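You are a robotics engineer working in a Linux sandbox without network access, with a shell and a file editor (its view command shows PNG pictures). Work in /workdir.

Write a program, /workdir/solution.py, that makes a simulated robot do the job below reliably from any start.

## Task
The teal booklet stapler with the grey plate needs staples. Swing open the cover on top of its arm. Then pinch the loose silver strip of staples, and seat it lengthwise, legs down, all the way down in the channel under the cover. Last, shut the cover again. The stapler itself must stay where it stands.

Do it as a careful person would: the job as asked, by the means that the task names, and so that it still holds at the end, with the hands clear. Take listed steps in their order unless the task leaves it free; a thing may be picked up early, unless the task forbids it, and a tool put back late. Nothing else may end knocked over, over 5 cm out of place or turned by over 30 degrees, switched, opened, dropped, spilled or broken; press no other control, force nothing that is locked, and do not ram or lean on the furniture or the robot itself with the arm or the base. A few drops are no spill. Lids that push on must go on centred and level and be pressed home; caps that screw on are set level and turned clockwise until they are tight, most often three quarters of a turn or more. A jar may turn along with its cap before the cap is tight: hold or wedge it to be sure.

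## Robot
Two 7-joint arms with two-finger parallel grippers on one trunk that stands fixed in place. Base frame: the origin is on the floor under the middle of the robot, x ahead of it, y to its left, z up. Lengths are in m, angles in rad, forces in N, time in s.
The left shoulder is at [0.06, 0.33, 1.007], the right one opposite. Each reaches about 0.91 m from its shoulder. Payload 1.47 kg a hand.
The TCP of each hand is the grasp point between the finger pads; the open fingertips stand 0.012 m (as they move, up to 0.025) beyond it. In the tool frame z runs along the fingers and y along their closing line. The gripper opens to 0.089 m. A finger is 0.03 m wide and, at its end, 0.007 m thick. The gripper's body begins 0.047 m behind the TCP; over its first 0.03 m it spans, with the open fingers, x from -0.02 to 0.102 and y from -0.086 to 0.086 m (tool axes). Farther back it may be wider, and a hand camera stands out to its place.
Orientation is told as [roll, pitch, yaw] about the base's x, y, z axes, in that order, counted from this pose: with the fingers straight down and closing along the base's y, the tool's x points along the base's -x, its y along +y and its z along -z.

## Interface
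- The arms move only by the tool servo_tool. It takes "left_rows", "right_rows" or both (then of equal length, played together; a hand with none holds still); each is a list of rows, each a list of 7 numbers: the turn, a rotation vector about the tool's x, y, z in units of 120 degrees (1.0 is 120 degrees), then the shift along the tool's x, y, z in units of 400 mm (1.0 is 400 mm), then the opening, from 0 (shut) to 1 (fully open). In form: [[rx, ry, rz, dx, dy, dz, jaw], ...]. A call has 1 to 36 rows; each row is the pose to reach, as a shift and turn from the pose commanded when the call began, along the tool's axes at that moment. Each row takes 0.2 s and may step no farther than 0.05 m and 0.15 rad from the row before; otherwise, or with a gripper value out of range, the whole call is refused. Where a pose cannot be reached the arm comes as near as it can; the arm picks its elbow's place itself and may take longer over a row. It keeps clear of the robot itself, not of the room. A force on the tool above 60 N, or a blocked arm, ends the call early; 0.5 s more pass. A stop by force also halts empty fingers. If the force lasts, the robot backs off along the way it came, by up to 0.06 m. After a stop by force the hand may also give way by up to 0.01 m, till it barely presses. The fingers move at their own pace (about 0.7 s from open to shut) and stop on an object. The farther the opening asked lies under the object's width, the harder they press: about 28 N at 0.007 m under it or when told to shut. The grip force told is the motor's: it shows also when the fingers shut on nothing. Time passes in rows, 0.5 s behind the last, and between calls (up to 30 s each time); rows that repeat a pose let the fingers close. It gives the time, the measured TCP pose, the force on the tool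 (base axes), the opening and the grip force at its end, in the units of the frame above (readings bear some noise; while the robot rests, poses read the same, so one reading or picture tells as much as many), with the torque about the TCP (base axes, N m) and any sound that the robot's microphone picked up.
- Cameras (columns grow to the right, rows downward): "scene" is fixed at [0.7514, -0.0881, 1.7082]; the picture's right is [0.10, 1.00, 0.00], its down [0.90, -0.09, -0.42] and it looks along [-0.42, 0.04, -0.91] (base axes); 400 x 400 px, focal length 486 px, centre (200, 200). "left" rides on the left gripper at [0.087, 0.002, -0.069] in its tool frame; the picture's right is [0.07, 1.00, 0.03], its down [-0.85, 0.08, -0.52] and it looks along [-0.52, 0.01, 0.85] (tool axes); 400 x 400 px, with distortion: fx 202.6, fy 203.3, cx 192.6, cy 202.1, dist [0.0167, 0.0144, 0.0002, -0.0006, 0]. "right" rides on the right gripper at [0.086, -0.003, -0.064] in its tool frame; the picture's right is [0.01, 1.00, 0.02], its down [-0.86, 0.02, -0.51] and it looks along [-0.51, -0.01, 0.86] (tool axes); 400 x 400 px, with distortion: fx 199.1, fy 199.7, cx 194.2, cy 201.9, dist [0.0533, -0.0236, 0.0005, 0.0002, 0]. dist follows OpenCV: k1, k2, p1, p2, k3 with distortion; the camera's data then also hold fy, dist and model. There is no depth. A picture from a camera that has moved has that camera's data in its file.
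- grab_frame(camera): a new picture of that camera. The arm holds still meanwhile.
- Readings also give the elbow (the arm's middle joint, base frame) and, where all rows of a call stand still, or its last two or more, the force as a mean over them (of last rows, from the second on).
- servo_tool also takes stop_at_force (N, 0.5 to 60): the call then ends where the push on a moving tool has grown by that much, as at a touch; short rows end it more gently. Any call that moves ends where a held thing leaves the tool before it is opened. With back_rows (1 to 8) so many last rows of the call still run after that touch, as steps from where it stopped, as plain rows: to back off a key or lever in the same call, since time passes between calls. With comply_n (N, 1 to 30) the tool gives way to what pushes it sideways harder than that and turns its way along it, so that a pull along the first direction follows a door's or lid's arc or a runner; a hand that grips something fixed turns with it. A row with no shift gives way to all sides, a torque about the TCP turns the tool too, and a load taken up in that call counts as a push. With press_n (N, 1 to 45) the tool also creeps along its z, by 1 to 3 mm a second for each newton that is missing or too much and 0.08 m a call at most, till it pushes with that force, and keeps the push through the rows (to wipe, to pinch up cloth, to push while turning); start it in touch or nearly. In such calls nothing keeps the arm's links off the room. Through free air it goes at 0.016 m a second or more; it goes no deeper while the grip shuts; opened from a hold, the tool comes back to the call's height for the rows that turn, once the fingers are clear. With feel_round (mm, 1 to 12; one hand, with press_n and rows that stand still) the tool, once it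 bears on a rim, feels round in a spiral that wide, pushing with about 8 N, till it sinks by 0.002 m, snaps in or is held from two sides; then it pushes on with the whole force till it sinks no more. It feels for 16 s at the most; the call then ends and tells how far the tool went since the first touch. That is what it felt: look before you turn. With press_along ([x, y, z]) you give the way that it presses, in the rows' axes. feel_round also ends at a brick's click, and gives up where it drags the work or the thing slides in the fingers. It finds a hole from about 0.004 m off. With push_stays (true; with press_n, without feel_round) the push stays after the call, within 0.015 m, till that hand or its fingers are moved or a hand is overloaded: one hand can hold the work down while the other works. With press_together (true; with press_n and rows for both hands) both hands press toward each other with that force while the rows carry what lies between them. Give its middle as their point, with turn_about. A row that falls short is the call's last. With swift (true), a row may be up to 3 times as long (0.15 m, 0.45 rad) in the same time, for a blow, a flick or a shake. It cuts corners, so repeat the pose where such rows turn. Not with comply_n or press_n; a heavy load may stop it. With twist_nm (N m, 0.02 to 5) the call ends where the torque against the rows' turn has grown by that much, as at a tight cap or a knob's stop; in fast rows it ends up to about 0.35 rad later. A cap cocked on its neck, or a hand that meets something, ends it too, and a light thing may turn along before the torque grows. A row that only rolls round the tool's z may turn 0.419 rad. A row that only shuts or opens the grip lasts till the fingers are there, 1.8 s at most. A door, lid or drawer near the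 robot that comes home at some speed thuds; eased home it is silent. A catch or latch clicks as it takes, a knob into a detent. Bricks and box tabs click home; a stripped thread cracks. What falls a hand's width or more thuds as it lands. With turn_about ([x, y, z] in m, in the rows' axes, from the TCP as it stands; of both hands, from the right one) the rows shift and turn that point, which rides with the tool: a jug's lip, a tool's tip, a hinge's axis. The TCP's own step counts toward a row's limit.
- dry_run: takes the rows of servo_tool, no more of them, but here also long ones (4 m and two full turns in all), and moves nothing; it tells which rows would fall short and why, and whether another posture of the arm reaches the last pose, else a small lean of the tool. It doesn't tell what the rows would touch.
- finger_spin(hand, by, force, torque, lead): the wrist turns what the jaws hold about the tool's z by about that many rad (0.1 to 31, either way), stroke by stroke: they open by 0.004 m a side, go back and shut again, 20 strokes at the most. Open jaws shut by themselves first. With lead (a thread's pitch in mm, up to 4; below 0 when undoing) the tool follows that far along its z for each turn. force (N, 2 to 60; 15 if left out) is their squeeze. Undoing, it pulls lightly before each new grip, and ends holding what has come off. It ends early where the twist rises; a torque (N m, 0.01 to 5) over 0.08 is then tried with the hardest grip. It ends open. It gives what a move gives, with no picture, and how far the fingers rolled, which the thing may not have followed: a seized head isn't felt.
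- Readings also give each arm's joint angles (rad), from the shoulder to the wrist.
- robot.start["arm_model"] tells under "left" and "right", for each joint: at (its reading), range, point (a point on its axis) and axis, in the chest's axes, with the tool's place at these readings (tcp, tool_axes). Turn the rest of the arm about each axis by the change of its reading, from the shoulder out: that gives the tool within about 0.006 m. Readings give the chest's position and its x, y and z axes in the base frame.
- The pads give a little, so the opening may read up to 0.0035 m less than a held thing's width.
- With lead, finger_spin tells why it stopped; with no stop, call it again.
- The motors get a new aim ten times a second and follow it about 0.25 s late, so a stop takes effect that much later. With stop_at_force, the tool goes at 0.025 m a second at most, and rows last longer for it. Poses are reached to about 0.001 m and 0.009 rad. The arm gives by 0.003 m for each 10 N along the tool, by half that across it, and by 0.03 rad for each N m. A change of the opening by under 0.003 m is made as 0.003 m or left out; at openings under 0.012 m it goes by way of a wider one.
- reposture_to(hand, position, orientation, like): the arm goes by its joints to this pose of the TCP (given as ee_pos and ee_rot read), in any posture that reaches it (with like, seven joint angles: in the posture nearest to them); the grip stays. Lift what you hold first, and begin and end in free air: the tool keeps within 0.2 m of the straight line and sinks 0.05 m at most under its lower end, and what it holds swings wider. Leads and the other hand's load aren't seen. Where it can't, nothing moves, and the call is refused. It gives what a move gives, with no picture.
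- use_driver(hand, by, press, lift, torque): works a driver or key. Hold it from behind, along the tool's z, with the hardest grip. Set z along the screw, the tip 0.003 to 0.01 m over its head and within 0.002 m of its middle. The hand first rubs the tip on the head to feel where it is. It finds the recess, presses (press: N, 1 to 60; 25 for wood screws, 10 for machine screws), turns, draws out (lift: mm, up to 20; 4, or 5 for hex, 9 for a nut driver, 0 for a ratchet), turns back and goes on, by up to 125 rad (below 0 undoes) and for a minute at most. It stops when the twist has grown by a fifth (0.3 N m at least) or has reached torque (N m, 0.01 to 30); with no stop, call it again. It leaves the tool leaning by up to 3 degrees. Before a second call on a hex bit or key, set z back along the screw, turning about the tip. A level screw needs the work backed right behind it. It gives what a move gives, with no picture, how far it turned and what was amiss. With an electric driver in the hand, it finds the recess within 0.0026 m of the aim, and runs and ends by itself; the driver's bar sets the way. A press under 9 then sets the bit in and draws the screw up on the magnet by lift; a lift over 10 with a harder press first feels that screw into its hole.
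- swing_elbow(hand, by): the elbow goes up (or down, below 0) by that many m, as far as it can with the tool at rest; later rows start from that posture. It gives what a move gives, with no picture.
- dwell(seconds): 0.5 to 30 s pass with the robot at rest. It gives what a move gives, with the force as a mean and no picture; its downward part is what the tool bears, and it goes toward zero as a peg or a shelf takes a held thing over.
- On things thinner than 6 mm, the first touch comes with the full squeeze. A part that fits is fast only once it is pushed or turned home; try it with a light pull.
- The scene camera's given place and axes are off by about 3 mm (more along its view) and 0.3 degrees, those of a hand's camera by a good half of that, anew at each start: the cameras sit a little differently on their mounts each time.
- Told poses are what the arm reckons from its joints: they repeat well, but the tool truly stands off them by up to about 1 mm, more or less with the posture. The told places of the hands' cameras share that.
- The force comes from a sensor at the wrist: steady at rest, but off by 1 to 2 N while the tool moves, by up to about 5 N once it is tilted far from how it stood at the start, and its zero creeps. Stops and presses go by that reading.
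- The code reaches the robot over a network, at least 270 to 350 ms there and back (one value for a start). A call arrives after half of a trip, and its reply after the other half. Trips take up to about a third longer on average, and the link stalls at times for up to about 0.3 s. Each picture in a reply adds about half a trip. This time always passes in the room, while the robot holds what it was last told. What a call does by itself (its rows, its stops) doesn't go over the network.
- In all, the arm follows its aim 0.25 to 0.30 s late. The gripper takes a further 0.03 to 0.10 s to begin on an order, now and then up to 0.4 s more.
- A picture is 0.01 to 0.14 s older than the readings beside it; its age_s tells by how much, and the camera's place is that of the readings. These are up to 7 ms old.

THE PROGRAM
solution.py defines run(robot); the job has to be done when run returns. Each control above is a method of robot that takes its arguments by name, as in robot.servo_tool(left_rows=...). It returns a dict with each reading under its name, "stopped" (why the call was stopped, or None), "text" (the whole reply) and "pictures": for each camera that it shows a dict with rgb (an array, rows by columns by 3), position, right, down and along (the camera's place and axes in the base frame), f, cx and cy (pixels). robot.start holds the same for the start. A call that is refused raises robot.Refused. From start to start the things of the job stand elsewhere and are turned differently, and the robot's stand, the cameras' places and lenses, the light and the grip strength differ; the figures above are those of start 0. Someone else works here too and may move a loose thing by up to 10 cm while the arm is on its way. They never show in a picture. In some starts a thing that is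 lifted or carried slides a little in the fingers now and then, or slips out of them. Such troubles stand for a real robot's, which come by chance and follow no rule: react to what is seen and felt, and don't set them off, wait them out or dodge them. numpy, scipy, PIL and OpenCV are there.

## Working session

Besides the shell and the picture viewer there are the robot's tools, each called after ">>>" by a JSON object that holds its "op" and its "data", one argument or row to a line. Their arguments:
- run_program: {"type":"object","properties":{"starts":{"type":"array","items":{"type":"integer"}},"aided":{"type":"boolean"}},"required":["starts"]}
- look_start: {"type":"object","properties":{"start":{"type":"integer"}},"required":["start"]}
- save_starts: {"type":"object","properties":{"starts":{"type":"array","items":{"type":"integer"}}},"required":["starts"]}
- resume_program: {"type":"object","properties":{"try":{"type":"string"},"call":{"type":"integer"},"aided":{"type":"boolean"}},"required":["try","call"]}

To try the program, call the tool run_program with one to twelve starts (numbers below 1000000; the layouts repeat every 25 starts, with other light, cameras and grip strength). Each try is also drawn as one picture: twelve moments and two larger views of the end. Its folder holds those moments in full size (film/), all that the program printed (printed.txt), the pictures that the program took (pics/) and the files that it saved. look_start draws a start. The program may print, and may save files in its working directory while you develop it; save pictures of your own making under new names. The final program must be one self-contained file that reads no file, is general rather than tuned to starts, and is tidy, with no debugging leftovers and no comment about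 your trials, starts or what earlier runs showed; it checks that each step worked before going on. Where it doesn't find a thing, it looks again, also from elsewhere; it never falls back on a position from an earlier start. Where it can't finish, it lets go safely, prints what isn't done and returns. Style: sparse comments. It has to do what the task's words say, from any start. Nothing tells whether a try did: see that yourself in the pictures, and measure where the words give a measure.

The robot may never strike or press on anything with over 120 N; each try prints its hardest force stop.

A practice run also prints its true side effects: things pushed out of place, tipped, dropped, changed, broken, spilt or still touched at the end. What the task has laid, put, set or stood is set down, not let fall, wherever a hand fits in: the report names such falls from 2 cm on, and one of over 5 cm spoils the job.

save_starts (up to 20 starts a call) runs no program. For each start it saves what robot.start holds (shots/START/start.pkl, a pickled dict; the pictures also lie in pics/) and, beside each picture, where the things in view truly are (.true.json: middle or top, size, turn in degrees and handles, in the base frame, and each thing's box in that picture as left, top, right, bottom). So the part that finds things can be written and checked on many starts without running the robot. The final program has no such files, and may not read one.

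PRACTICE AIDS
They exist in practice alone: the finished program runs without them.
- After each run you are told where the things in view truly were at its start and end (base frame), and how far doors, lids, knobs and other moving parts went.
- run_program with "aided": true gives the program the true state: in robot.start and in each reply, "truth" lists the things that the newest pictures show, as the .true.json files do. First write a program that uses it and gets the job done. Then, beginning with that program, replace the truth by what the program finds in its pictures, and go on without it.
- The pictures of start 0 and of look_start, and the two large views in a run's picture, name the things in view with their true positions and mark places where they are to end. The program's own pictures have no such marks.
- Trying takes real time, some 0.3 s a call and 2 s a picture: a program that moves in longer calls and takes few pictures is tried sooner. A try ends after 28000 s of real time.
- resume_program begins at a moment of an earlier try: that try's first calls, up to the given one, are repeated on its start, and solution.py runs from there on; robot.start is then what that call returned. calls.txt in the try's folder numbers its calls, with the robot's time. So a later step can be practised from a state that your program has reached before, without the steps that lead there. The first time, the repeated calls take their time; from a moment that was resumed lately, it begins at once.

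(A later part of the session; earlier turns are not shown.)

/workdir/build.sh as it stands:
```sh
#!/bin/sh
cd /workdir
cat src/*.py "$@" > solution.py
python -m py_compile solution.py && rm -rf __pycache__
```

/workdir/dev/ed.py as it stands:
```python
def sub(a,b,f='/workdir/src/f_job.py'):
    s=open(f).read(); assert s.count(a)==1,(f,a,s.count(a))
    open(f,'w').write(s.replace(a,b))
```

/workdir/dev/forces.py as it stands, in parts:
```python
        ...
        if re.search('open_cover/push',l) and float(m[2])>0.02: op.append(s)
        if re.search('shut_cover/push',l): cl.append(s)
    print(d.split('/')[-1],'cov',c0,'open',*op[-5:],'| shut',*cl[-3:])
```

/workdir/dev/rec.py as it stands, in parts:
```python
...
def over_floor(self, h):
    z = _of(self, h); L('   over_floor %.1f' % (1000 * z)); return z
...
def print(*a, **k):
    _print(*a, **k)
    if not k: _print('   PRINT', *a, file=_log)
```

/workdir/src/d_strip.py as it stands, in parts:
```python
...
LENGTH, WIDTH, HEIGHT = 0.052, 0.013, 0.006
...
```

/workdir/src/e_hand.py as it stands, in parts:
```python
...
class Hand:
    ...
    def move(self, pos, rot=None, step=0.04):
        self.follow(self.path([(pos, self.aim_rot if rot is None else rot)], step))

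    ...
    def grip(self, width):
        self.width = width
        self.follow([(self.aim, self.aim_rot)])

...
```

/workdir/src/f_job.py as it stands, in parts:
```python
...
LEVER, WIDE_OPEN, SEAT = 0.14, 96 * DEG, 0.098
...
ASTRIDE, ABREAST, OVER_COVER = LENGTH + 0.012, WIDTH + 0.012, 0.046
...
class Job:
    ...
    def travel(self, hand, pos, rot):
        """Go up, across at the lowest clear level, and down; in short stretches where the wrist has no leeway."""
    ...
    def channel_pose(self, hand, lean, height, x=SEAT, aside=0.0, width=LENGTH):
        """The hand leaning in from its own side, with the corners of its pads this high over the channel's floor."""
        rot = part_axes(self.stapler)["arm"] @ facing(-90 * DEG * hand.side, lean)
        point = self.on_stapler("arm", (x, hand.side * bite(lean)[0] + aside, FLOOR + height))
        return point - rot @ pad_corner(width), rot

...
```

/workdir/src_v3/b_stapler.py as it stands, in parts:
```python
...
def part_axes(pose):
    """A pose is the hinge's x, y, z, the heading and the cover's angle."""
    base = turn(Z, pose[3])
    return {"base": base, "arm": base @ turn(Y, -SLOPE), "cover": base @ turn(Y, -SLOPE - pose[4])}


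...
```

```bash
cd /workdir; sed -n '/feel_cover/,$p' runs/113_start500/log.txt | grep -vE 'dry_run|arrived' | sed 's/shut_cover\///; s/ q[-0-9,]*//' | cut -c1-170 | head -20; grep -hE -o '## [^#]*(sound|click|thud|leant)[^#]*' runs/11[23]*/log.txt | sort | uniq -c
```

```text
133 t222.4 feel_cover/feel_cover/touch r18 p[639.6 -77.5 917.9] f[-2.7  0.6  0.1] op0.0000 ## stopped in row 8 (right hand): the force on the tool changed by as much as w
   proud 5.3
134 t224.4 push r6 p[639.1 -77.8 917.5] f[-0.8  0.9  5.4] op0.0000
135 t226.3 push r5 p[639.2 -78.3 917.1] f[-0.2  1.6  9.6] op0.0000
136 t228.2 push r5 p[639.3 -78.  916.4] f[-0.9  1.2 12.4] op0.0000
137 t230.0 push r5 p[639.9 -78.1 914.7] f[ 1.8  1.5 15.1] op0.0000
138 t231.8 push r5 p[640.9 -78.1 911.7] f[ 1.7  1.5 17.4] op0.0000
139 t233.8 push r6 p[641.3 -78.4 908.1] f[ 3.1  1.4 21.1] op0.0000
140 t237.0 push r12 p[642.  -78.7 904. ] f[ 3.2  1.7 23.8] op0.0000
141 t240.3 push r12 p[642.9 -78.7 900.1] f[ 3.9  2.7 27.6] op0.0000
142 t243.7 push r13 p[643.6 -78.7 897.3] f[ 2.8  2.2 29.3] op0.0000
143 t247.5 push r15 p[644.1 -78.6 895.1] f[ 2.3  1.7 30.7] op0.0000 ## heard: thud
144 t251.8 push r17 p[644.1 -78.8 893.6] f[ 1.8  0.9 31.2] op0.0000
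145 t256.4 push r19 p[644.5 -78.6 892.8] f[ 1.6  0.5 31.9] op0.0000
146 t261.1 push r19 p[643.9 -78.8 890.2] f[ 1.5  1.3 30.3] op0.0000 ## heard: click
147 t269.5 shut_cover r34 p[639.5 -78.1 926.6] f[-2.2  0.9 -0.8] op0.0000
148 t272.4 feel_cover/feel_cover/touch r18 p[639.4 -77.5 911.7] f[-2.4  0.7 -0.4] op0.0000 ## stopped in row 10 (right hand): the force on the tool changed by as much as 
   proud -0.9
149 t274.4 shut_cover r6 p[639.5 -77.9 967.3] f[-2.3  0.4 -0.9] op0.0000
151 t277.6 withdraw/park/travel r10 p[ 582.7 -146.6 1169.4] f[-1.9  0.4 -0.8] op0.0000
     20 ## heard: click
      3 ## heard: click 
      1 ## heard: thud
      1 ## heard: thud 
```

```bash
cd /workdir/dev && python - <<'E'
from ed import sub
sub('np.minimum(np.arange(8, 72, 4), 52)','np.minimum(np.arange(8, 72, 4), 58)')
sub('''        """Feel with the shut fingertips whether the strip lies flat in the channel."""
''','''        """Feel with the shut fingertips whether the strip lies flat in the channel; draw it forward from the rear."""
''')
sub('''        _, across, up = part_axes(self.stapler)["arm"].T
''','''        forward, across, up = part_axes(self.stapler)["arm"].T
''')
sub('''            level = self.over_floor(hand)
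            hand.move(hand.aim + 0.025 * up, step=0.002)
            if HEIGHT - 0.0025 < level < HEIGHT + 0.003:
                return True
''','''            flat = -0.0025 < self.over_floor(hand) - HEIGHT < 0.003
            if flat and x < SEAT:
                hand.move(hand.aim - 0.003 * up)
                hand.move(hand.aim + 0.055 * forward, step=0.003)
            hand.move(hand.aim + 0.025 * up, step=0.002)
            if flat:
                return True
''')
E
cat > x25.py <<'E'
# emulated slip right over the channel
_lay = Job.lay_in
_done = []
def lay_in(self, g):
    h = g.hand
    if not _done:
        _done.append(1)
        rng = np.random.default_rng(int(abs(self.stapler[0]) * 1e7))
        z, a, x = rng.uniform(0.018, 0.045), rng.uniform(-0.003, 0.006), rng.uniform(0.07, 0.1)
        self.travel(h, *self.channel_pose(h, g.lean, z, x=x, aside=a * h.side))
        h.grip(ASTRIDE); h.grip(LENGTH - 0.005); print('drop at %.0f %.0f %.0f' % (1000 * x, 1000 * a, 1000 * z))
    _lay(self, g)
Job.lay_in = lay_in
E
cd .. && ./build.sh dev/rec.py dev/x25.py
```

```text
(no output)
```

>>> {"op": "run_program", "data": {
  "starts": [409,6,8,20],
  "aided": true
}}

```text
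start 409: the program ran to its end; ended at 249 s after 145 calls; force stops 0; side effects: none; picture: runs/114_start409/film.png
truly, at the start (base frame, m): stapler cover middle [0.575, 0.037, 0.868], turned to -0.0 degrees (shut 0.0, open 100.0); strip of staples middle [0.664, 0.309, 0.807], turned -22.0 degrees; stapler magazine top [0.585, 0.035, 0.851], turned 83.0 degrees; bottle of hardener middle [0.525, 0.199, 0.883], turned -50.0 degrees
truly, at the end (base frame, m): stapler cover middle [0.582, 0.037, 0.868], turned to -0.0 degrees (shut 0.0, open 100.0); strip of staples middle [0.543, 0.042, 0.845], turned 173.0 degrees; stapler magazine top [0.592, 0.036, 0.851], turned 83.0 degrees; bottle of hardener middle [0.525, 0.199, 0.883], turned -50.0 degrees
truly, parts that move: stapler cover turns from 0 (shut) to 100 (open) degrees: -0 at the start, -0 to 95.6 on the way, -0 at the end; stapler arm turns from 0 (shut) to 11 (open) degrees: -0 at the start, -0 to 4.7 on the way, -0 at the end; embosser lever turns from 0 (shut) to 20 (open) degrees: -0 at the start, -0 to -0 on the way, -0 at the end; postal scale tare button slides from 0 (shut) to 2 (open) mm: -0 at the start, -0 to -0 on the way, -0 at the end; tag punch lever turns from 0 (shut) to 22 (open) degrees: -0 at the start, -0 to -0 on the way, -0 at the end
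drop at 95 -2 40
The strip slipped from the fingers.
The stapler is loaded and shut.

start 6: the program ran to its end; ended at 280 s after 156 calls; force stops 0; side effects: none; picture: runs/114_start6/film.png
truly, at the start (base frame, m): stapler cover middle [0.551, -0.179, 0.856], turned to -0.0 degrees (shut 0.0, open 100.0); strip of staples middle [0.502, 0.11, 0.794], turned -130.0 degrees; stapler magazine top [0.56, -0.182, 0.839], turned 72.0 degrees; stapler arm middle [0.56, -0.182, 0.838], turned to -0.0 degrees (shut 0.0, open 11.0)
truly, at the end (base frame, m): stapler cover middle [0.559, -0.182, 0.856], turned to -0.0 degrees (shut 0.0, open 100.0); stapler magazine top [0.568, -0.185, 0.839], turned 72.0 degrees; milk jug middle [0.607, 0.295, 0.841], turned 43.0 degrees
truly, parts that move: stapler cover turns from 0 (shut) to 100 (open) degrees: -0 at the start, -0 to 94.7 on the way, -0 at the end; stapler arm turns from 0 (shut) to 11 (open) degrees: -0 at the start, -0 to -0 on the way, -0 at the end; embosser lever turns from 0 (shut) to 20 (open) degrees: -0 at the start, -0 to -0 on the way, -0 at the end; postal scale tare button slides from 0 (shut) to 2 (open) mm: -0 at the start, -0 to -0 on the way, -0 at the end; tag punch lever turns from 0 (shut) to 22 (open) degrees: -0 at the start, -0 to -0 on the way, -0 at the end
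drop at 95 0 39
The strip slipped from the fingers.
The stapler is loaded and shut.

start 8: the program ran to its end; ended at 305 s after 162 calls; force stops 0; side effects: none; picture: runs/114_start8/film.png
truly, at the start (base frame, m): stapler cover middle [0.572, -0.095, 0.878], turned to 11.0 degrees (shut 0.0, open 100.0); strip of staples middle [0.603, 0.076, 0.803], turned 66.0 degrees; stapler magazine top [0.586, -0.091, 0.847], turned 105.0 degrees; book middle [0.528, -0.359, 0.909], turned 126.0 degrees; stapler arm middle [0.586, -0.091, 0.847], turned to -0.0 degrees (shut 0.0, open 11.0); pot of basil middle [0.538, 0.32, 0.925], turned -57.0 degrees
truly, at the end (base frame, m): stapler cover middle [0.576, -0.094, 0.864], turned to -0.0 degrees (shut 0.0, open 100.0); strip of staples middle [80.628, 16.667, -99.997], turned 15.0 degrees; stapler magazine top [0.586, -0.091, 0.847], turned 105.0 degrees; book middle [0.528, -0.359, 0.909], turned 126.0 degrees; pot of basil middle [0.538, 0.32, 0.925], turned -57.0 degrees
truly, parts that move: stapler cover turns from 0 (shut) to 100 (open) degrees: 11 at the start, -0 to 95.4 on the way, -0 at the end; stapler arm turns from 0 (shut) to 11 (open) degrees: -0 at the start, -0 to 5.7 on the way, -0 at the end; embosser lever turns from 0 (shut) to 20 (open) degrees: -0 at the start, -0 to -0 on the way, -0 at the end; postal scale tare button slides from 0 (shut) to 2 (open) mm: -0 at the start, -0 to -0 on the way, -0 at the end; tag punch lever turns from 0 (shut) to 22 (open) degrees: -0 at the start, -0 to -0 on the way, -0 at the end; bag sealer time dial turns from -90 (shut) to 90 (open) degrees: -90 at the start, -90 to -90 on the way, -90 at the end
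drop at 83 -0 19
The strip slipped from the fingers.
The stapler is loaded and shut.

start 20: the program ran to its end; ended at 254 s after 141 calls; force stops 0; side effects: none; picture: runs/114_start20/film.png
truly, at the start (base frame, m): stapler cover middle [0.573, -0.147, 0.857], turned to -0.0 degrees (shut 0.0, open 100.0); strip of staples middle [0.649, 0.115, 0.796], turned -146.0 degrees; stapler magazine top [0.582, -0.15, 0.84], turned 76.0 degrees; bottle of craft paint middle [0.564, -0.42, 0.842], turned 12.0 degrees; stapler arm middle [0.582, -0.15, 0.839], turned to -0.0 degrees (shut 0.0, open 11.0)
truly, at the end (base frame, m): stapler cover middle [0.573, -0.147, 0.857], turned to -0.0 degrees (shut 0.0, open 100.0); strip of staples middle [0.529, -0.137, 0.832], turned 165.0 degrees; stapler magazine top [0.583, -0.15, 0.84], turned 75.0 degrees; bottle of craft paint middle [0.564, -0.42, 0.842], turned 12.0 degrees
truly, parts that move: stapler cover turns from 0 (shut) to 100 (open) degrees: -0 at the start, -0 to 96.7 on the way, -0 at the end; stapler arm turns from 0 (shut) to 11 (open) degrees: -0 at the start, -0 to -0 on the way, -0 at the end; postal scale tare button slides from 0 (shut) to 2 (open) mm: -0 at the start, -0 to -0 on the way, -0 at the end; tag punch lever turns from 0 (shut) to 22 (open) degrees: -0 at the start, -0 to -0 on the way, -0 at the end; embosser lever turns from 0 (shut) to 20 (open) degrees: -0 at the start, -0 to -0 on the way, -0 at the end
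drop at 84 4 28
The strip slipped from the fingers.
The stapler is loaded and shut.
```

```bash
cd /workdir; for s in 409 6 8 20; do echo "== $s"; sed -n '/drop at/,/feel_cover/p' runs/114_start$s/log.txt | grep -E 'lies_in|over_floor|feel_cover|fit' | grep -vE 'dry_run|swing_elbow' | sed 's/seat_strip\///; s/ q[-0-9,]*//; s/ p\[[^]]*\]//; s/## .*//; s/op0.0000//' | cut -c1-130; done
```

```text
== 409
   fit [499.8  45.2 852.7  -6.3  96.1] d [ 0.7 -0.4 -0.3 -0.   0. ] ag 0.71 err [ 0.8  0.2  0.7 -0.1  0.6]
106 t164.7 lies_in_channel/approach/travel l3 f[-0.3  0.2 -0.1]  cov96 strip@[ 30   0 -14] yaw173 tilt169
107 t164.7 lies_in_channel grab_frame cov96 strip@[ 30   0 -14] yaw173 tilt169
   fit [499.7  45.3 852.4  -6.3  96.1] d [-0.1  0.1 -0.3 -0.   0. ] ag 0.78 err [ 0.7  0.3  0.4 -0.2  0.6]
109 t167.4 lies_in_channel/travel l5 f[-0.1  0.1  0.7]  cov96 strip@[ 30   0 -14] yaw173 tilt169
110 t173.9 lies_in_channel/touch l28 f[-0.8 -0.4  1.1]  cov96 strip@[ 30   0 -14] yaw173 tilt169 
   over_floor 0.3
111 t177.3 lies_in_channel l13 f[-0.7 -0.1  0.4]  cov96 strip@[ 30   0 -14] yaw173 tilt169
113 t179.4 lies_in_channel/travel l4 f[-0.3  0.1  0.5]  cov96 strip@[ 30   0 -14] yaw173 tilt169
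114 t185.2 lies_in_channel/touch l28 f[-0.5 -0.1  0.5]  cov96 strip@[ 30   0 -12] yaw173 tilt173 
   over_floor 4.9
115 t186.2 lies_in_channel l1 f[-1.9  0.7  5.3]  cov96 strip@[ 30   0 -12] yaw173 tilt175
116 t190.9 lies_in_channel l19 f[-0.2 -0.1  0.1]  cov96 strip@[ 35   1 -14] yaw173 tilt169
117 t194.4 lies_in_channel l13 f[-0.5 -0.5  0.2]  cov96 strip@[ 35   1 -14] yaw173 tilt169
130 t219.2 shut_cover/feel_cover/feel_cover/touch l18 f[-0.9  0.   1.1]  cov2 strip@[ 35   1 -14] yaw173 tilt169 
== 6
   fit [ 477.  -152.8  840.8  -18.3   94.6] d [-0.3  0.5 -0.3  0.1  0.1] ag 0.77 err [-0.   1.2  1.8 -0.1 -0. ]
116 t189.3 lies_in_channel/approach/travel r4 f[ 0.2 -1.2  0.5]  cov95 strip@[ 29   2 -14] yaw-18 tilt169
118 t192.6 lies_in_channel/approach/travel r10 f[-0.1 -0.8  0.4]  cov95 strip@[ 29   2 -14] yaw-18 tilt169
119 t197.2 lies_in_channel/approach reposture_to cov95 strip@[ 29   2 -14] yaw-18 tilt169
121 t200.5 lies_in_channel/approach/travel r10 f[-0.8 -1.4  0.2]  cov95 strip@[ 29   2 -14] yaw-18 tilt169
122 t200.5 lies_in_channel grab_frame cov95 strip@[ 29   2 -14] yaw-18 tilt169
   fit [ 476.3 -152.5  840.5  -18.4   94.4] d [-0.7  0.4 -0.3 -0.1 -0.2] ag 0.69 err [-0.7  1.5  1.5 -0.2 -0.2]
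124 t203.6 lies_in_channel/travel r5 f[-0.2 -0.8  0.1]  cov95 strip@[ 29   2 -14] yaw-18 tilt169
125 t210.3 lies_in_channel/touch r28 f[-0.4 -0.7  0.6]  cov95 strip@[ 29   2 -14] yaw-18 tilt169 
   over_floor -0.6
126 t213.9 lies_in_channel r13 f[-0.2 -1.   0. ]  cov95 strip@[ 29   2 -14] yaw-18 tilt169
128 t215.9 lies_in_channel/travel r4 f[-0.1 -1.   0.4]  cov95 strip@[ 29   2 -14] yaw-18 tilt169
129 t221.8 lies_in_channel/touch r28 f[ 0.4 -1.5  1.1]  cov95 strip@[ 29   2 -14] yaw-18 tilt169 
   over_floor 4.0
130 t222.9 lies_in_channel r1 f[-2.  -0.7  8.1]  cov95 strip@[ 29   2 -14] yaw-18 tilt169
131 t227.6 lies_in_channel r19 f[-0.4 -1.   0.5]  cov95 strip@[ 29   1 -14] yaw-18 tilt169
132 t231.1 lies_in_channel r13 f[-0.5 -1.1  0.1]  cov95 strip@[ 29   1 -14] yaw-18 tilt169
145 t257.7 shut_cover/feel_cover/feel_cover/touch r18 f[-0.5 -1.5  2. ]  cov2 strip@[ 29   1 -14] yaw-18 tilt169 
== 8
   fit [ 501.3 -113.1  848.8   15.    96.5] d [-0.8  1.1 -0.1 -0.2  0. ] ag 0.78 err [-0.7 -0.1  0.8  0.2  1.1]
123 t219.0 lies_in_channel/approach/travel l3 f[ 0.3  0.1 -0.3]  cov95 strip@[ 76   1 -15] yaw15 tilt11
124 t219.0 lies_in_channel grab_frame cov95 strip@[ 76   1 -15] yaw15 tilt11
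   fit [ 501.4 -113.4  848.4   15.    96.5] d [ 0.1 -0.4 -0.4 -0.   0. ] ag 0.87 err [-0.6 -0.4  0.4  0.2  1.1]
126 t221.9 lies_in_channel/travel l5 f[ 0.4  0.5 -0.2]  cov95 strip@[ 76   1 -15] yaw15 tilt11
127 t228.0 lies_in_channel/touch l28 f[0.  0.6 0.6]  cov95 strip@[ 76   1 -14] yaw15 tilt9 
   over_floor 3.9
128 t231.5 lies_in_channel l13 f[0.2 0.4 0. ]  cov95 strip@[ 76   1 -15] yaw15 tilt11
145 t264.8 shut_cover/feel_cover/feel_cover/touch r18 f[ 0.5 -0.2  1.3]  cov3 strip[ 80628  16667 -99997] yaw15 tilt11 
== 20
   fit [ 497.8 -128.   840.8  -14.7   97. ] d [-1.4  0.3 -0.4 -0.   0. ] ag 0.75 err [-0.2  0.  -0.2 -0.3  0.3]
100 t166.2 lies_in_channel/approach/travel l4 f[-0.4 -0.3  0. ]  cov97 strip@[ 31   0 -14] yaw171 tilt169
101 t166.2 lies_in_channel grab_frame cov97 strip@[ 31   0 -14] yaw171 tilt169
   fit [ 497.9 -127.6  840.4  -14.7   96.9] d [ 0.1  0.3 -0.4 -0.  -0.1] ag 0.79 err [-0.1  0.4 -0.6 -0.4  0.2]
103 t169.1 lies_in_channel/travel l5 f[-0.1 -0.3 -0.2]  cov97 strip@[ 31   0 -14] yaw171 tilt169
104 t175.6 lies_in_channel/touch l28 f[0.  0.4 0.2]  cov97 strip@[ 31   0 -14] yaw171 tilt169 
   over_floor 1.2
105 t179.1 lies_in_channel l13 f[ 0.1 -0.1 -0.3]  cov97 strip@[ 31   0 -14] yaw171 tilt169
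107 t181.2 lies_in_channel/travel l4 f[-0.1 -0.2  0. ]  cov97 strip@[ 31   0 -14] yaw171 tilt169
108 t186.9 lies_in_channel/touch l28 f[-0.4  0.1  0.5]  cov97 strip@[ 31  -1 -12] yaw171 tilt175 
   over_floor 5.7
109 t188.1 lies_in_channel l1 f[-1.2  0.8  3.9]  cov97 strip@[ 31  -1 -12] yaw171 tilt175
110 t192.8 lies_in_channel l19 f[-0.4 -0.1 -0.4]  cov97 strip@[ 29  -1 -15] yaw165 tilt169
111 t196.3 lies_in_channel l13 f[-0.4 -0.6 -0.6]  cov97 strip@[ 29  -1 -15] yaw165 tilt169
130 t232.8 shut_cover/feel_cover/feel_cover/touch r18 f[ 0.3 -0.1  1.5]  cov2 strip@[ 29  -1 -15] yaw165 tilt169 
```

```bash
cd /workdir; cat build.sh; wc -l src/*; cat src/f_job.py
```

```text
#!/bin/sh
cd /workdir
cat src/*.py "$@" > solution.py
python -m py_compile solution.py && rm -rf __pycache__
  131 src/a_geom.py
  175 src/b_stapler.py
  122 src/c_table.py
  134 src/d_strip.py
  233 src/e_hand.py
  646 src/f_job.py
 1441 total


# ---------------------------------------------------------------- the job

Stance = collections.namedtuple("Stance", "merit hand heading lean pos rot")
LEVER, WIDE_OPEN, SEAT = 0.14, 96 * DEG, 0.098
ALL_ROUND, SLEWS = np.arange(0, 360, 30) * DEG, np.radians([-70, -35, 0, 35, 70])
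LEANS, HOOK_SKEWS = np.radians([35, 45, 55]), np.radians([0, 20, 40])
HOLDS = list(itertools.product((0.15, 0.178, 0.195), (0.027, 0.04, 0.053, 0.066),
                               np.radians([0, 12]), np.radians([0, 15, 24, 33, 42])))
RESTS = list(itertools.product((0.06, 0.1, 0.15), (-0.2, -0.14, 0.14, 0.2, 0.26)))
ROLL = {LEGS_DOWN: 0.0, ON_SIDE: 52 * DEG, LEGS_UP: 77 * DEG}
ASTRIDE, ABREAST, OVER_COVER = LENGTH + 0.012, WIDTH + 0.012, 0.046
# Where fingers can act on the strip: along it, across it, their heading, their opening, and how surely it follows.
PURCHASES = [(0.0, 0.0, 0.0, ABREAST, 2.0), (0.016, 0.0, 0.0, ABREAST, 1.7), (0.0, 0.017, 0.0, 0.0, 1.2),
             (0.0, 0.011, 90 * DEG, 0.0, 1.2), (0.016, 0.011, 90 * DEG, 0.0, 0.8), (0.037, 0.0, 90 * DEG, 0.0, 0.5),
             (0.0, 0.0, 90 * DEG, 0.0, 0.1), (0.016, 0.0, 90 * DEG, 0.0, 0.0)]


def bite(lean):
    """Where the pads' corners take the strip so that they fit the channel: behind its middle, over its foot."""
    return 0.009 * np.cos(2 * lean), 0.0105 - 0.009 * np.sin(2 * lean)


def best_first(stances):
    return sorted(stances, key=lambda stance: -stance.merit)


class Job:
    def __init__(self, robot):
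        self.hands = left, right = Hand(robot, "left"), Hand(robot, "right")
        left.mate, right.mate = right, left
        self.stapler = self.table = self.rolled_from = None
        self.leads, self.dead_ends = [], []
        self.survey_shifts = itertools.cycle((0.0, -0.06, 0.05))
        self.catch_is_stiff = self.seated = False

    # Looking round

    def survey(self):
        for hand in self.hands:
            if self.table:
                self.park(hand)
            hand.width = FULLY_OPEN
        move_both({hand: (np.array([0.40, 0.21 * hand.side, 1.17]), hand.aim_rot) for hand in self.hands})
        views, rot = [], facing(0, 30 * DEG)
        for row, x in enumerate(np.array([0.42, 0.52, 0.62]) + next(self.survey_shifts)):
            for y in np.array([0.14, 0.0, -0.14]) * (-1) ** row:
                move_both({hand: (hand.within_reach(np.array([x, y + 0.21 * hand.side, 1.18]), rot), rot)
                           for hand in self.hands})
                views += [hand.look() for hand in self.hands]
        return views

    def find_things(self):
        views = self.survey()
        for hand in self.hands:
            own = [view for view in views if view.hand == hand.name]
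            offset = mount_offset(own)
            hand.mount_error = hand.mount_error + offset
            for view in own:
                view.origin = view.origin + view.tool @ offset
        for guess in stapler_guesses(views, table_height(views)):
            guess[4] = cover_angle(views, guess)
            pose, agreement = fit_stapler(views, guess, [0.02, 0.02, 0.02, 0.2, 0.2])
            if agreement > 0.5:
                self.stapler, self.table = pose, Table(views, pose)
                self.leads = self.leads[:1] + strips_from_afar(views, self.table, pose)
                self.leads += [Strip(0.0, self.on_stapler("base", (0.14, y, FOOT))) for y in (-0.04, 0.04)]
                return
        raise Setback("the stapler was not found")

    def refit(self, views):
        slack = 0.004, 0.004, 0.001, 0.03, 0.05
        pose, agreement = fit_stapler(views, self.stapler, slack, reaches=(10, 7, 5, 3, 2.5))
        if agreement < 0.4:
            raise Setback("the stapler is not as it was last seen")
        self.stapler = pose

    def see_cover(self, views):
        self.stapler[4] = cover_angle(views, self.stapler)
        self.refit(views)

    def on_stapler(self, part, point):
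        return self.stapler[:3] + part_axes(self.stapler)[part] @ point

    # Getting about

    def room(self, hand, pos, rot, width, slews=(0.0,)):
        """The gap between the arm and what stands on the table. That from the fingers to the stapler counts triple."""
        centres, radii = hand.balls(pos, rot, width, slews)
        gaps = stapler_distance(self.stapler, centres) - radii
        return min(np.min(self.table.distance(centres) - radii), np.min(np.where(radii < 0.03, 3 * gaps, gaps - 0.005)))

    def ease(self, hand, pos, rot, width):
        """About 1 for a pose with room and reach to spare, 0 for one without."""
        room, spare = self.room(hand, pos, rot, width), hand.spare_reach(pos, rot)
        if min(room, spare) < 0.005:
            return 0.0
        leeway = np.interp(self.room(hand, pos, rot, width, SLEWS), [-0.02, 0.03], [0, 0.4])
        flip = np.interp(hand.wrist_bend(pos, rot), [-30 * DEG, 10 * DEG], [0.5, 1])
        ease = (10 * min(room, 0.04) + leeway + 6 * min(spare, 0.035)) * flip
        return max(ease - 0.5 * self.failures(hand, pos, rot), 0.0)

    def failures(self, hand, pos, rot):
        return sum(who is hand and np.linalg.norm((where - pos)[:2]) < 0.02 and np.allclose(how, rot, atol=0.1)
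                   for who, where, how in self.dead_ends)

    def shun(self, stance):
        self.dead_ends.append((stance.hand, stance.pos, stance.rot))

    def stances(self, point, headings, leans, width, hands=None):
        """Ways to bring the corners of the pads to a point."""
        found = []
        for hand, heading, lean in itertools.product(hands or self.hands, headings, leans):
            rot = facing(heading, lean)
            pos = point - rot @ pad_corner(width)
            twist = abs(wrap(heading - hand.bearing(pos)))
            ease = twist < 112 * DEG and self.ease(hand, pos, rot, width)
            if ease:
                merit = ease - 0.05 * twist + 0.02 * np.trace(rot.T @ hand.aim_rot)
                found.append(Stance(merit, hand, heading, lean, pos, rot))
        return best_first(found)

    def travel(self, hand, pos, rot):
        """Go up, across at the lowest clear level, and down; in short stretches where the wrist has no leeway."""
        def room(poses, slews):
            return min(self.room(hand, *pose, hand.width, slews) for pose in poses)

        ends = [(hand.aim, hand.aim_rot), (pos, rot)]
        lowest, safe = max(hand.aim[2], pos[2]), self.table.z + 0.32
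        for level in [*np.arange(lowest, safe, 0.02), max(lowest, safe)]:
            stops = [(hand.within_reach(np.array([*p[:2], level]), r), r) for p, r in ends]
            poses = [(hand.within_reach(p, r), r) for p, r in hand.path(stops + ends[1:], step=0.03)]
            if all(room(poses, slews) >= min(0.04, room(ends, slews) - 0.004) for slews in ([0.0], SLEWS)):
                break
        self.dead_ends.append((hand, pos, rot))
        while poses:
            hand.raise_elbow()
            count, slews = 10 if room(poses[:10], SLEWS) > 0.005 else 2, [hand.slew()]
            stretch, poses = poses[:count], poses[count:]
            if room(stretch, slews) < min(room([(hand.pos, hand.rot)], slews) - 0.004, 0):
                raise Setback("the arm has no room")
            if not hand.can_follow(stretch):
                raise Setback("the arm does not reach")
            felt = np.linalg.norm(hand.force)
            hand.follow(stretch)
            if np.linalg.norm(hand.force) > max(felt, 9):
                raise Setback("the hand met something")
        self.dead_ends.pop()

    def park(self, hand):
        try:
            if np.linalg.norm(hand.aim - hand.home[0]) > 0.02:
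                self.travel(hand, *hand.home)
            if abs(hand.joints - HOME_JOINTS).max() < 80 * DEG:
                return
        except Setback:
            with contextlib.suppress(Setback):
                hand.shift((self.table.z + 0.4 - hand.aim[2]) * Z, step=0.02)
        hand.unwind()

    def approach(self, hand, pos, rot, width):
        """Travel, and arrive with the shoulder's joints well away from their ends."""
        hand.width = width
        self.travel(hand, pos, rot)
        if abs(hand.joints[2]) > 100 * DEG and not self.holds(hand):
            self.travel(hand, np.array([*pos[:2], self.table.z + 0.34]), rot)
            hand.turn_shoulder_over()
            self.travel(hand, pos, rot)

    def hover(self, stance, height, width):
        self.park(stance.hand.mate)
        self.approach(stance.hand, stance.pos + height * Z, stance.rot, width)
        return stance.hand

    def withdraw(self):
        """Put down or let go of what is held, and take both hands away."""
        for hand in sorted(self.hands, key=lambda hand: -hand.pos[2]) if self.table else []:
            try:
                hand.relax()
                if self.holds(hand):
                    hand.touch((self.table.z - hand.pos[2]) * Z, step=0.003)
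                if hand.opening > hand.width + 0.002:
                    hand.grip(min(hand.opening + 0.012, FULLY_OPEN))
                if self.room(hand, hand.pos, hand.rot, hand.width, []) < 0.03:
                    with contextlib.suppress(Setback):
                        hand.shift(-0.03 * hand.rot[:, 2], step=0.01)
                self.park(hand)
            except (Setback, hand.robot.Refused) as reason:
                print(f"The {hand.name} hand stopped on its way back: {reason}.")

    # Opening the cover

    def cover_axes(self, angle):
        return part_axes([*self.stapler[:4], angle])["cover"]

    def pinch_pose(self, angle, back=0.0):
        rot = facing(self.stapler[3], 35 * DEG + 0.75 * max(angle - 55 * DEG, 0))
        return self.stapler[:3] + LEVER * self.cover_axes(angle)[:, 0] - (0.017 + back) * rot[:, 2], rot

    def pinched_angle(self, hand):
        x, _, z = (hand.pos + 0.017 * hand.rot[:, 2] - self.stapler[:3]) @ self.cover_axes(0)
        return np.arctan2(z, x)

    def hook_pose(self, hand, skew, back=0.0):
        """The shut fingers slanting in under the cover's lip from the side."""
        rot = self.cover_axes(0) @ facing(-90 * DEG * hand.side, 60 * DEG, skew * hand.side)
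        lip = self.on_stapler("arm", (0.149 + 0.007 / np.cos(skew), 0.0155 * hand.side, -0.009))
        return lip - rot @ (0.015, 0, 0.012 + back), rot

    def hook_ease(self, hand):
        """How easily a hand gets under the lip, and how far from square."""
        return max((self.ease(hand, *self.hook_pose(hand, skew, 0.04), 0.0) * (1 - skew / 2), skew)
                   for skew in HOOK_SKEWS)

    def hold_pose(self, hand, hold, height):
        """The shut fingertips over a spot of the plate, the hand leaning back and to its own side."""
        x, y, lean, roll = hold
        rot = turn(Z, self.stapler[3]) @ turn(X, -roll * hand.side) @ facing(15 * DEG * hand.side, lean)
        return self.on_stapler("base", (x, y * hand.side, PLATE_TOP + height)) - TIP * rot[:, 2], rot

    def best_hold(self, worker, work_pose):
        """The merit and the way of holding the plate down beside the worker. Held near its middle it tips least."""
        holder, options = worker.mate, [(0.0, HOLDS[0])]
        there, sizes = worker.balls(*work_pose, OVER_COVER, [0.0])
        for hold in HOLDS:
            centres, radii = holder.balls(*self.hold_pose(holder, hold, 0.004), 0.0, [0.0])
            if np.min(spatial.distance_matrix(centres, there) - radii[:, None] - sizes) > 0.01:
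                x, y, lean, roll = hold
                steadiness = 1.3 - 3 * abs(x - 0.17) - 8 * y - 0.2 * lean - 0.05 * roll
                options.append((steadiness * self.ease(holder, *self.hold_pose(holder, hold, 0.018), 0.0), hold))
        return max(options)

    def hold_plate(self, worker, work_pose):
        holder, (merit, hold) = worker.mate, self.best_hold(worker, work_pose)
        if not merit:
            raise Setback("there is no room to hold the plate")
        self.park(worker)
        holder.width = 0.0
        self.travel(holder, *self.hold_pose(holder, hold, 0.106))
        self.refit([holder.look()])
        self.travel(holder, *self.hold_pose(holder, hold, 0.018))
        holder.tare = holder.force
        if not holder.touch(-0.025 * Z, force=3, step=0.002):
            raise Setback("the plate was not felt")

    def release_plate(self, holder):
        """Take both hands off, and see how the cover stands."""
        views = [holder.mate.look()]
        self.park(holder.mate)
        holder.relax()
        holder.shift(-0.03 * holder.rot[:, 2])
        self.travel(holder, self.on_stapler("base", (0.09, 0.115 * holder.side, 0.25)), holder.aim_rot)
        self.see_cover(views + [holder.look()])

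    def pull_catch(self, worker):
        """Pull up harder and harder, against the other hand, until the hand gets away."""
        up = self.cover_axes(self.stapler[4])[:, 2]
        start = worker.pos @ up
        for pull in np.arange(3, 46, 3):
            worker.mate.bear_down(np.clip(1.6 * pull, 32, 48))
            worker.push(pull * up)
            if worker.pos @ up > start + 0.007:
                return
        raise Setback("the cover does not give")

    def pry_catch(self, worker):
        """Free a stiff catch from below, where the fingers need no grip."""
        skew = self.hook_ease(worker)[1]
        self.hold_plate(worker, self.hook_pose(worker, skew))
        self.approach(worker, *self.hook_pose(worker, skew, back=0.04), 0.0)
        self.refit([worker.look()])
        worker.settle(*self.hook_pose(worker, skew))
        worker.tare = worker.force
        if worker.touch(0.012 * self.cover_axes(0)[:, 2]):
            self.pull_catch(worker)
        worker.relax()
        worker.shift(-0.04 * worker.rot[:, 2], step=0.015)
        self.release_plate(worker.mate)

    def swing_up(self, worker):
        self.hold_plate(worker, self.pinch_pose(0))
        worker.width = OVER_COVER
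        self.travel(worker, *self.pinch_pose(self.stapler[4], back=0.05))
        worker.mate.bear_down(32)
        self.refit([worker.look()])
        worker.move(*self.pinch_pose(self.stapler[4]), step=0.012)
        worker.tare = worker.force
        worker.grip(0.023)
        if not 0.029 < worker.opening < 0.036:
            raise Setback("the fingers missed the cover")
        self.catch_is_stiff = True
        self.pull_catch(worker)
        worker.follow(worker.path(map(self.pinch_pose, np.linspace(self.pinched_angle(worker), WIDE_OPEN, 28)[1:])))
        if worker.opening < 0.029:
            raise Setback("the fingers slid off the cover")
        self.stapler[4], self.catch_is_stiff = self.pinched_angle(worker), False
        worker.relax()
        worker.grip(0.05)
        worker.shift(-0.05 * worker.rot[:, 2], step=0.02)
< truncated lines 313-355 >
...      stances = [grasp._replace(pos=grasp.pos + height * Z) for grasp in self.grasps(lead) if height < 0.1]
        stances += self.stances(point, ALL_ROUND, [0, 0.3], FULLY_OPEN)
        for stance in stances:
            if self.room(stance.hand, stance.pos, stance.rot, FULLY_OPEN) > 0.005:
                view = self.hover(stance, 0.0, FULLY_OPEN).look()
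                strip = strip_from_near(view, self.table, self.stapler, lead.foot, radius)
                if strip.score < 0.55:
                    self.shun(stance)
                return strip
        return lead._replace(score=0.0)

    def sight_strip(self):
        """Look from near at each place where the strip may lie, and round it."""
        while self.leads:
            lead = self.leads[0]
            strip = self.look_for_strip(lead, 0.06, 0.03) if lead.score > 0 else lead
            if strip.score < 0.55:
                strip = self.look_for_strip(lead, 0.19, 0.13)
                if 0.3 < strip.score < 0.55:
                    strip = self.look_for_strip(strip, 0.06, 0.03)
            if strip.score >= 0.55:
                self.leads = [strip]
                return strip
            self.leads.pop(0)
        raise Setback("the strip was not found")

    def purchases(self, strip):
        """Ways to move the strip sideways: merit, stance, opening, and the way that it is pushed, if any."""
        axes = turn(Z, strip.yaw)
        for (x, y, heading, width, merit), end, side in itertools.product(PURCHASES, (1, -1), (1, -1)):
            push = axes @ (-end * (x > LENGTH / 2), -side * (y > 0), 0)
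            spot, headings = strip.foot + axes @ (end * x, side * y, 0.006), strip.yaw + heading + ALL_ROUND[::6]
            for stance in self.stances(spot, headings, [0.3, *LEANS], width)[:2]:
                yield merit + 0.5 * stance.merit, stance, width, push

    def far_from_edge(self, place, strip):
        """The table is sure only ahead of where the stapler's heel or the strip lies on it."""
        return any(x >= 0.12 * abs(y) for x, y, _ in place - [self.stapler[:3] + 0.04 * X, strip.foot])

    def slides(self, strip):
        """Plans to slide the strip, never uphill."""
        purchases = list(self.purchases(strip))
        for heading, length in itertools.product(ALL_ROUND + self.stapler[3], (0.04, 0.08, 0.12)):
            shift = length * turn(Z, heading)[:, 0]
            levels = floor_level(self.stapler, footprint(strip) + np.linspace(0, shift[:2], 30)[:, None])
            if np.any(levels > levels[0]) or not self.far_from_edge(strip.foot + shift, strip):
                continue
            goal = strip._replace(foot=np.array([*(strip.foot + shift)[:2], self.table.z + levels[-1].max()]))
            bare = 0.7 if levels[-1].max() else self.table.bare(goal.foot)
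            away = min(stapler_distance(self.stapler, goal.foot + 0.04 * Z), 0.08)
            worth = 0.5 * self.handiness(goal) + 4 * bare + 5 * away - 2 * length
            for merit, stance, width, push in purchases:
                if push @ shift >= 0.8 * length * push.any():
                    ease = min(self.ease(stance.hand, stance.pos + k / 3 * shift, stance.rot, width) for k in (1, 2, 3))
                    if ease:
                        yield worth + merit + 0.5 * ease, stance, width, goal

    def slide_out(self, strip):
        """Bring the strip to where it can be pinched by its ends."""
        plans = list(self.slides(strip))
        if not plans:
            self.dead_ends.clear()
            raise Setback("the strip is out of reach")
        _, stance, width, goal = max(plans, key=lambda plan: plan[0])
        hand = self.hover(stance, 0.018, width)
        hand.touch(-0.03 * Z)
        on_top = not width and hand.corner()[2] > strip.foot[2] + 0.004
        hand.move(hand.aim + (-0.004 if on_top else 0.0015) * Z)
        hand.grip(0.0)
        hand.shift((goal.foot - strip.foot) * [1, 1, 0], step=0.005)
        hand.touch(-0.022 * Z)
        hand.grip(width)
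        hand.shift(0.025 * Z, step=0.01)
        self.shun(stance)
        self.leads = [goal]

    def legs_point_up(self, view, strip, grasp):
        """Judge by the strip's ends; in doubt, by a slanting look at its far side."""
        depth = (groove(view, strip, (1, 0)) + groove(view, strip, (-1, 0))) / 2
        hand, width = grasp.hand, grasp.hand.width
        slanting = self.stances(strip.foot + 0.025 * Z, [grasp.heading], [20 * DEG], width, [hand])
        slanting += self.stances(strip.foot + turn(Z, grasp.heading) @ (-0.08, 0, 0.025), [grasp.heading], [45 * DEG],
                                 width, [hand])
        if not (slanting and 0.015 < depth < 0.12):
            return depth > 0.05
        view = self.hover(slanting[0], 0.0, width).look()
        self.hover(grasp, 0.016, width)
        far_side = 0, np.sign(turn(Z, strip.yaw)[:, 1] @ (strip.foot - view.origin))
        return groove(view, sharpen(view, strip, (WIDTH, HEIGHT)), far_side) > 0.09

    def reach_strip(self):
        """Bring the open fingers just over the strip, wherever it lies by then."""
        strip = self.sight_strip()
        for _ in range(8):
            grasps = self.grasps(strip)
            if not grasps:
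                self.slide_out(strip)
                strip = self.sight_strip()
                continue
            grasp = grasps[0]
            view = self.hover(grasp, 0.016, ASTRIDE + 0.008).look()
            seen = strip_from_near(view, self.table, self.stapler, strip.foot, 0.02)
            if seen.score < 0.45:
                self.shun(grasp)
                strip = self.sight_strip()
                continue
            if seen.lie == LEGS_DOWN and self.legs_point_up(view, seen, grasp):
                seen = seen._replace(lie=LEGS_UP)
            if seen.lie != strip.lie or np.linalg.norm(seen.foot - strip.foot) > 0.006:
                strip = seen
                self.leads = [seen]
            else:
                spin = turn(Z, wrap(seen.yaw - strip.yaw, np.pi))
                return seen, grasp._replace(pos=seen.foot + spin @ (grasp.pos - strip.foot), rot=spin @ grasp.rot)
        raise Setback("the strip could not be got at")

    def lift_strip(self, grasp):
        hand = grasp.hand
        hand.width = ASTRIDE
        hand.settle(grasp.pos + 0.008 * Z, grasp.rot)
        if not hand.touch(-0.018 * Z) or hand.pos[2] > grasp.pos[2] + 0.004:
            self.shun(grasp)
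            raise Setback("the fingers did not come down beside the strip")
        sink = (tip_length(LENGTH) - tip_length(ASTRIDE)) * np.cos(grasp.lean)
        hand.move(hand.aim + (bite(grasp.lean)[1] + sink) * Z)
        hand.grip(LENGTH - 0.005)
        hand.shift(0.02 * Z, step=0.008)
        self.check_held(hand)

    def holds(self, hand):
        return hand.width < LENGTH - 0.004 and abs(hand.opening - LENGTH) < 0.0025

    def check_held(self, hand):
        if not self.holds(hand):
            raise Setback("the strip is not in the fingers")

    def resting_place(self, strip, grasp):
        """Where to lay the strip so that it is easy to pinch; rolled a quarter turn unless its legs point down."""
        feet = [self.on_stapler("base", (x, y, FOOT)) for x, y in RESTS]
        options, lean = [(-np.inf, grasp, strip)], grasp.lean - ROLL[strip.lie]
        for foot in [foot for foot in feet if self.far_from_edge(foot, strip)] + [strip.foot]:
            worth = 5 * self.table.bare(foot) - 5 * np.linalg.norm(foot - grasp.hand.pos)
            for stance in self.stances(foot, grasp.heading + ALL_ROUND, [lean], ASTRIDE, [grasp.hand]):
                there = strip._replace(foot=foot, yaw=stance.heading + np.pi / 2, lie=LEGS_DOWN)
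                options.append((worth + stance.merit + self.handiness(there), stance, there))
        return max(options, key=lambda option: option[0])[1:]

    def set_down(self, stance, there):
        hand = self.hover(stance, 0.025, stance.hand.width)
        self.check_held(hand)
        hand.touch(-0.032 * Z)
        hand.grip(ASTRIDE + 0.008)
        self.leads = [there]
        hand.shift(0.03 * Z)

    # Seating the strip

    def channel_pose(self, hand, lean, height, x=SEAT, aside=0.0, width=LENGTH):
        """The hand leaning in from its own side, with the corners of its pads this high over the channel's floor."""
        rot = part_axes(self.stapler)["arm"] @ facing(-90 * DEG * hand.side, lean)
        point = self.on_stapler("arm", (x, hand.side * bite(lean)[0] + aside, FLOOR + height))
        return point - rot @ pad_corner(width), rot

    def channel_ease(self, hand, lean):
        return self.ease(hand, *self.channel_pose(hand, lean, 0.024), ASTRIDE)

    def over_floor(self, hand):
        return (hand.corner() - self.stapler[:3]) @ part_axes(self.stapler)["arm"][:, 2] - FLOOR

    def lay_in(self, grasp):
        """Set the strip on the channel's floor. A drop would set it sliding down the slope."""
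        hand = grasp.hand
        self.travel(hand, *self.channel_pose(hand, grasp.lean, 0.026))
        self.refit([hand.look()])
        forward, _, up = part_axes(self.stapler)["arm"].T
        for aside in (0.0, 0.0025, -0.0025, 0.005, -0.005):
            self.check_held(hand)
            hand.settle(*self.channel_pose(hand, grasp.lean, 0.018, aside=aside * hand.side))
            if hand.touch(-0.022 * up) and self.over_floor(hand) < 0.0065:
                break
        else:
            raise Setback("the strip does not go down into the channel")
        self.check_held(hand)
        hand.grip(ASTRIDE)
        self.seated = True
        hand.move(hand.aim + 0.001 * up)
        hand.move(hand.aim - 0.003 * forward, step=0.001)
        hand.move(hand.aim + 0.03 * up, step=0.005)

    def lies_in_channel(self, hand):
        """Feel with the shut fingertips whether the strip lies flat in the channel; draw it forward from the rear."""
        self.approach(hand, *self.channel_pose(hand, LEANS[0], 0.04), 0.0)
        self.refit([hand.look()])
        forward, across, up = part_axes(self.stapler)["arm"].T
        for x in (0.105, 0.052):
            pos, rot = self.channel_pose(hand, LEANS[0], 0.026, x, width=0.0)
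            tilted = turn(across, 10 * DEG) @ rot
            self.travel(hand, pos + (rot - tilted) @ pad_corner(0.0), tilted)
            hand.touch(-0.028 * up, force=3)
            flat = -0.0025 < self.over_floor(hand) - HEIGHT < 0.003
            if flat and x < SEAT:
                hand.move(hand.aim - 0.003 * up)
                hand.move(hand.aim + 0.055 * forward, step=0.003)
            hand.move(hand.aim + 0.025 * up, step=0.002)
            if flat:
                return True
        return False

    def carry(self, strip, grasp):
        """Take the strip into the channel or, where this grasp does not allow that, lay it better."""
        if not ROLL[strip.lie] and self.channel_ease(grasp.hand, grasp.lean):
            self.lift_strip(grasp)
            self.lay_in(grasp)
        else:
            stance, there = self.resting_place(strip, grasp)
            self.lift_strip(grasp)
            self.set_down(stance, there)
            self.rolled_from = stance.heading if ROLL[strip.lie] else None

    def seat_strip(self):
        self.open_cover()
        for _ in range(20):
            if self.seated:
                return
            if not any(self.channel_ease(hand, lean) for hand in self.hands for lean in LEANS):
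                self.dead_ends.clear()
                raise Setback("no hand has room at the channel")
            strip, grasp = self.reach_strip()
            hand = grasp.hand
            try:
                self.carry(strip, grasp)
            except Setback:
                if self.holds(hand):
                    self.set_down(*self.resting_place(strip, grasp))
                if hand.width > LENGTH:
                    raise
                print("The strip slipped from the fingers.")
                under = hand.corner() - 0.04 * hand.rot[:, 0]
                self.leads, self.rolled_from = [Strip(0.0, np.array([*under[:2], self.table.z]))], None
                self.seated = over_stapler(self.stapler, hand.corner()[:2], 0.01)[1] and self.lies_in_channel(hand)
        raise Setback("the strip could not be carried legs down")

    # Shutting the cover

    def stroke_pose(self, angle, along=0.135):
        """The shut fingertips lying against the top of the cover."""
        rot, axes = facing(self.stapler[3], 35 * DEG), self.cover_axes(angle)
        tip = axes @ (along, 0, 0.0065 + 0.015 * abs(rot[:, 0] @ axes[:, 2]))
        return self.stapler[:3] + tip - TIP * rot[:, 2], rot

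    def stroke_down(self, hand):
        start = self.stapler[4] + 6 * DEG
        pos, rot = self.stroke_pose(start + 6 * DEG)
        self.travel(hand, self.on_stapler("base", (-0.08, 0.03 * hand.side, 0.27)), rot)
        hand.follow(hand.path([(pos + 0.05 * Z, rot), self.stroke_pose(start)]))
        hand.follow(hand.path(map(self.stroke_pose, np.arange(3.5 * DEG, start, 3 * DEG)[::-1])))
        hand.shift(0.03 * Z, step=0.015)
        self.stapler[4] = 2.5 * DEG

    def feel_cover(self, hand):
        """Come down on the cover's end; tells how much higher it stands than when shut."""
        hand.tare = hand.force
        if not hand.touch(-0.035 * Z, force=3, step=0.002):
            raise Setback("the cover was not felt")
        return hand.pos[2] - self.stroke_pose(0.0, along=0.157)[0][2]

    def shut_cover(self):
        hand = max(self.hands, key=lambda hand: hand.spare_reach(*self.stroke_pose(0)))
        self.park(hand.mate)
        hand.width, hand.clicked = 0.0, False
        if self.stapler[4] > 5 * DEG:
            self.stroke_down(hand)
        pos, rot = self.stroke_pose(6 * DEG, along=0.159)
        self.travel(hand, pos, rot)
        before = self.feel_cover(hand)
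        for press in np.minimum(np.arange(8, 72, 4), 58):
            if before > 0.001 and not hand.clicked:
                hand.push(-press * Z, briefly=press > 28)
        hand.move(pos, step=0.002)
        after = self.feel_cover(hand)
        hand.move(pos + 0.04 * Z, step=0.01)
        if after > (0.005 if hand.clicked else max(0.0015, before - 0.003)):
            raise Setback("the cover did not latch")


def run(robot):
    job = Job(robot)
    steps = [("open the cover", job.open_cover, 5), ("seat the strip", job.seat_strip, 6),
             ("shut the cover", job.shut_cover, 3)]
    for done, (name, step, attempts) in enumerate(steps):
        for attempt in range(attempts):
            try:
                if attempt or not done:
                    job.find_things()
                step()
                break
            except (Setback, robot.Refused) as reason:
                print(f"Could not {name}: {reason}.")
                job.withdraw()
        else:
            print("Not done: " + ", ".join(step[0] for step in steps[done:]) + ".")
            return
    job.withdraw()
    print("The stapler is loaded and shut.")
```

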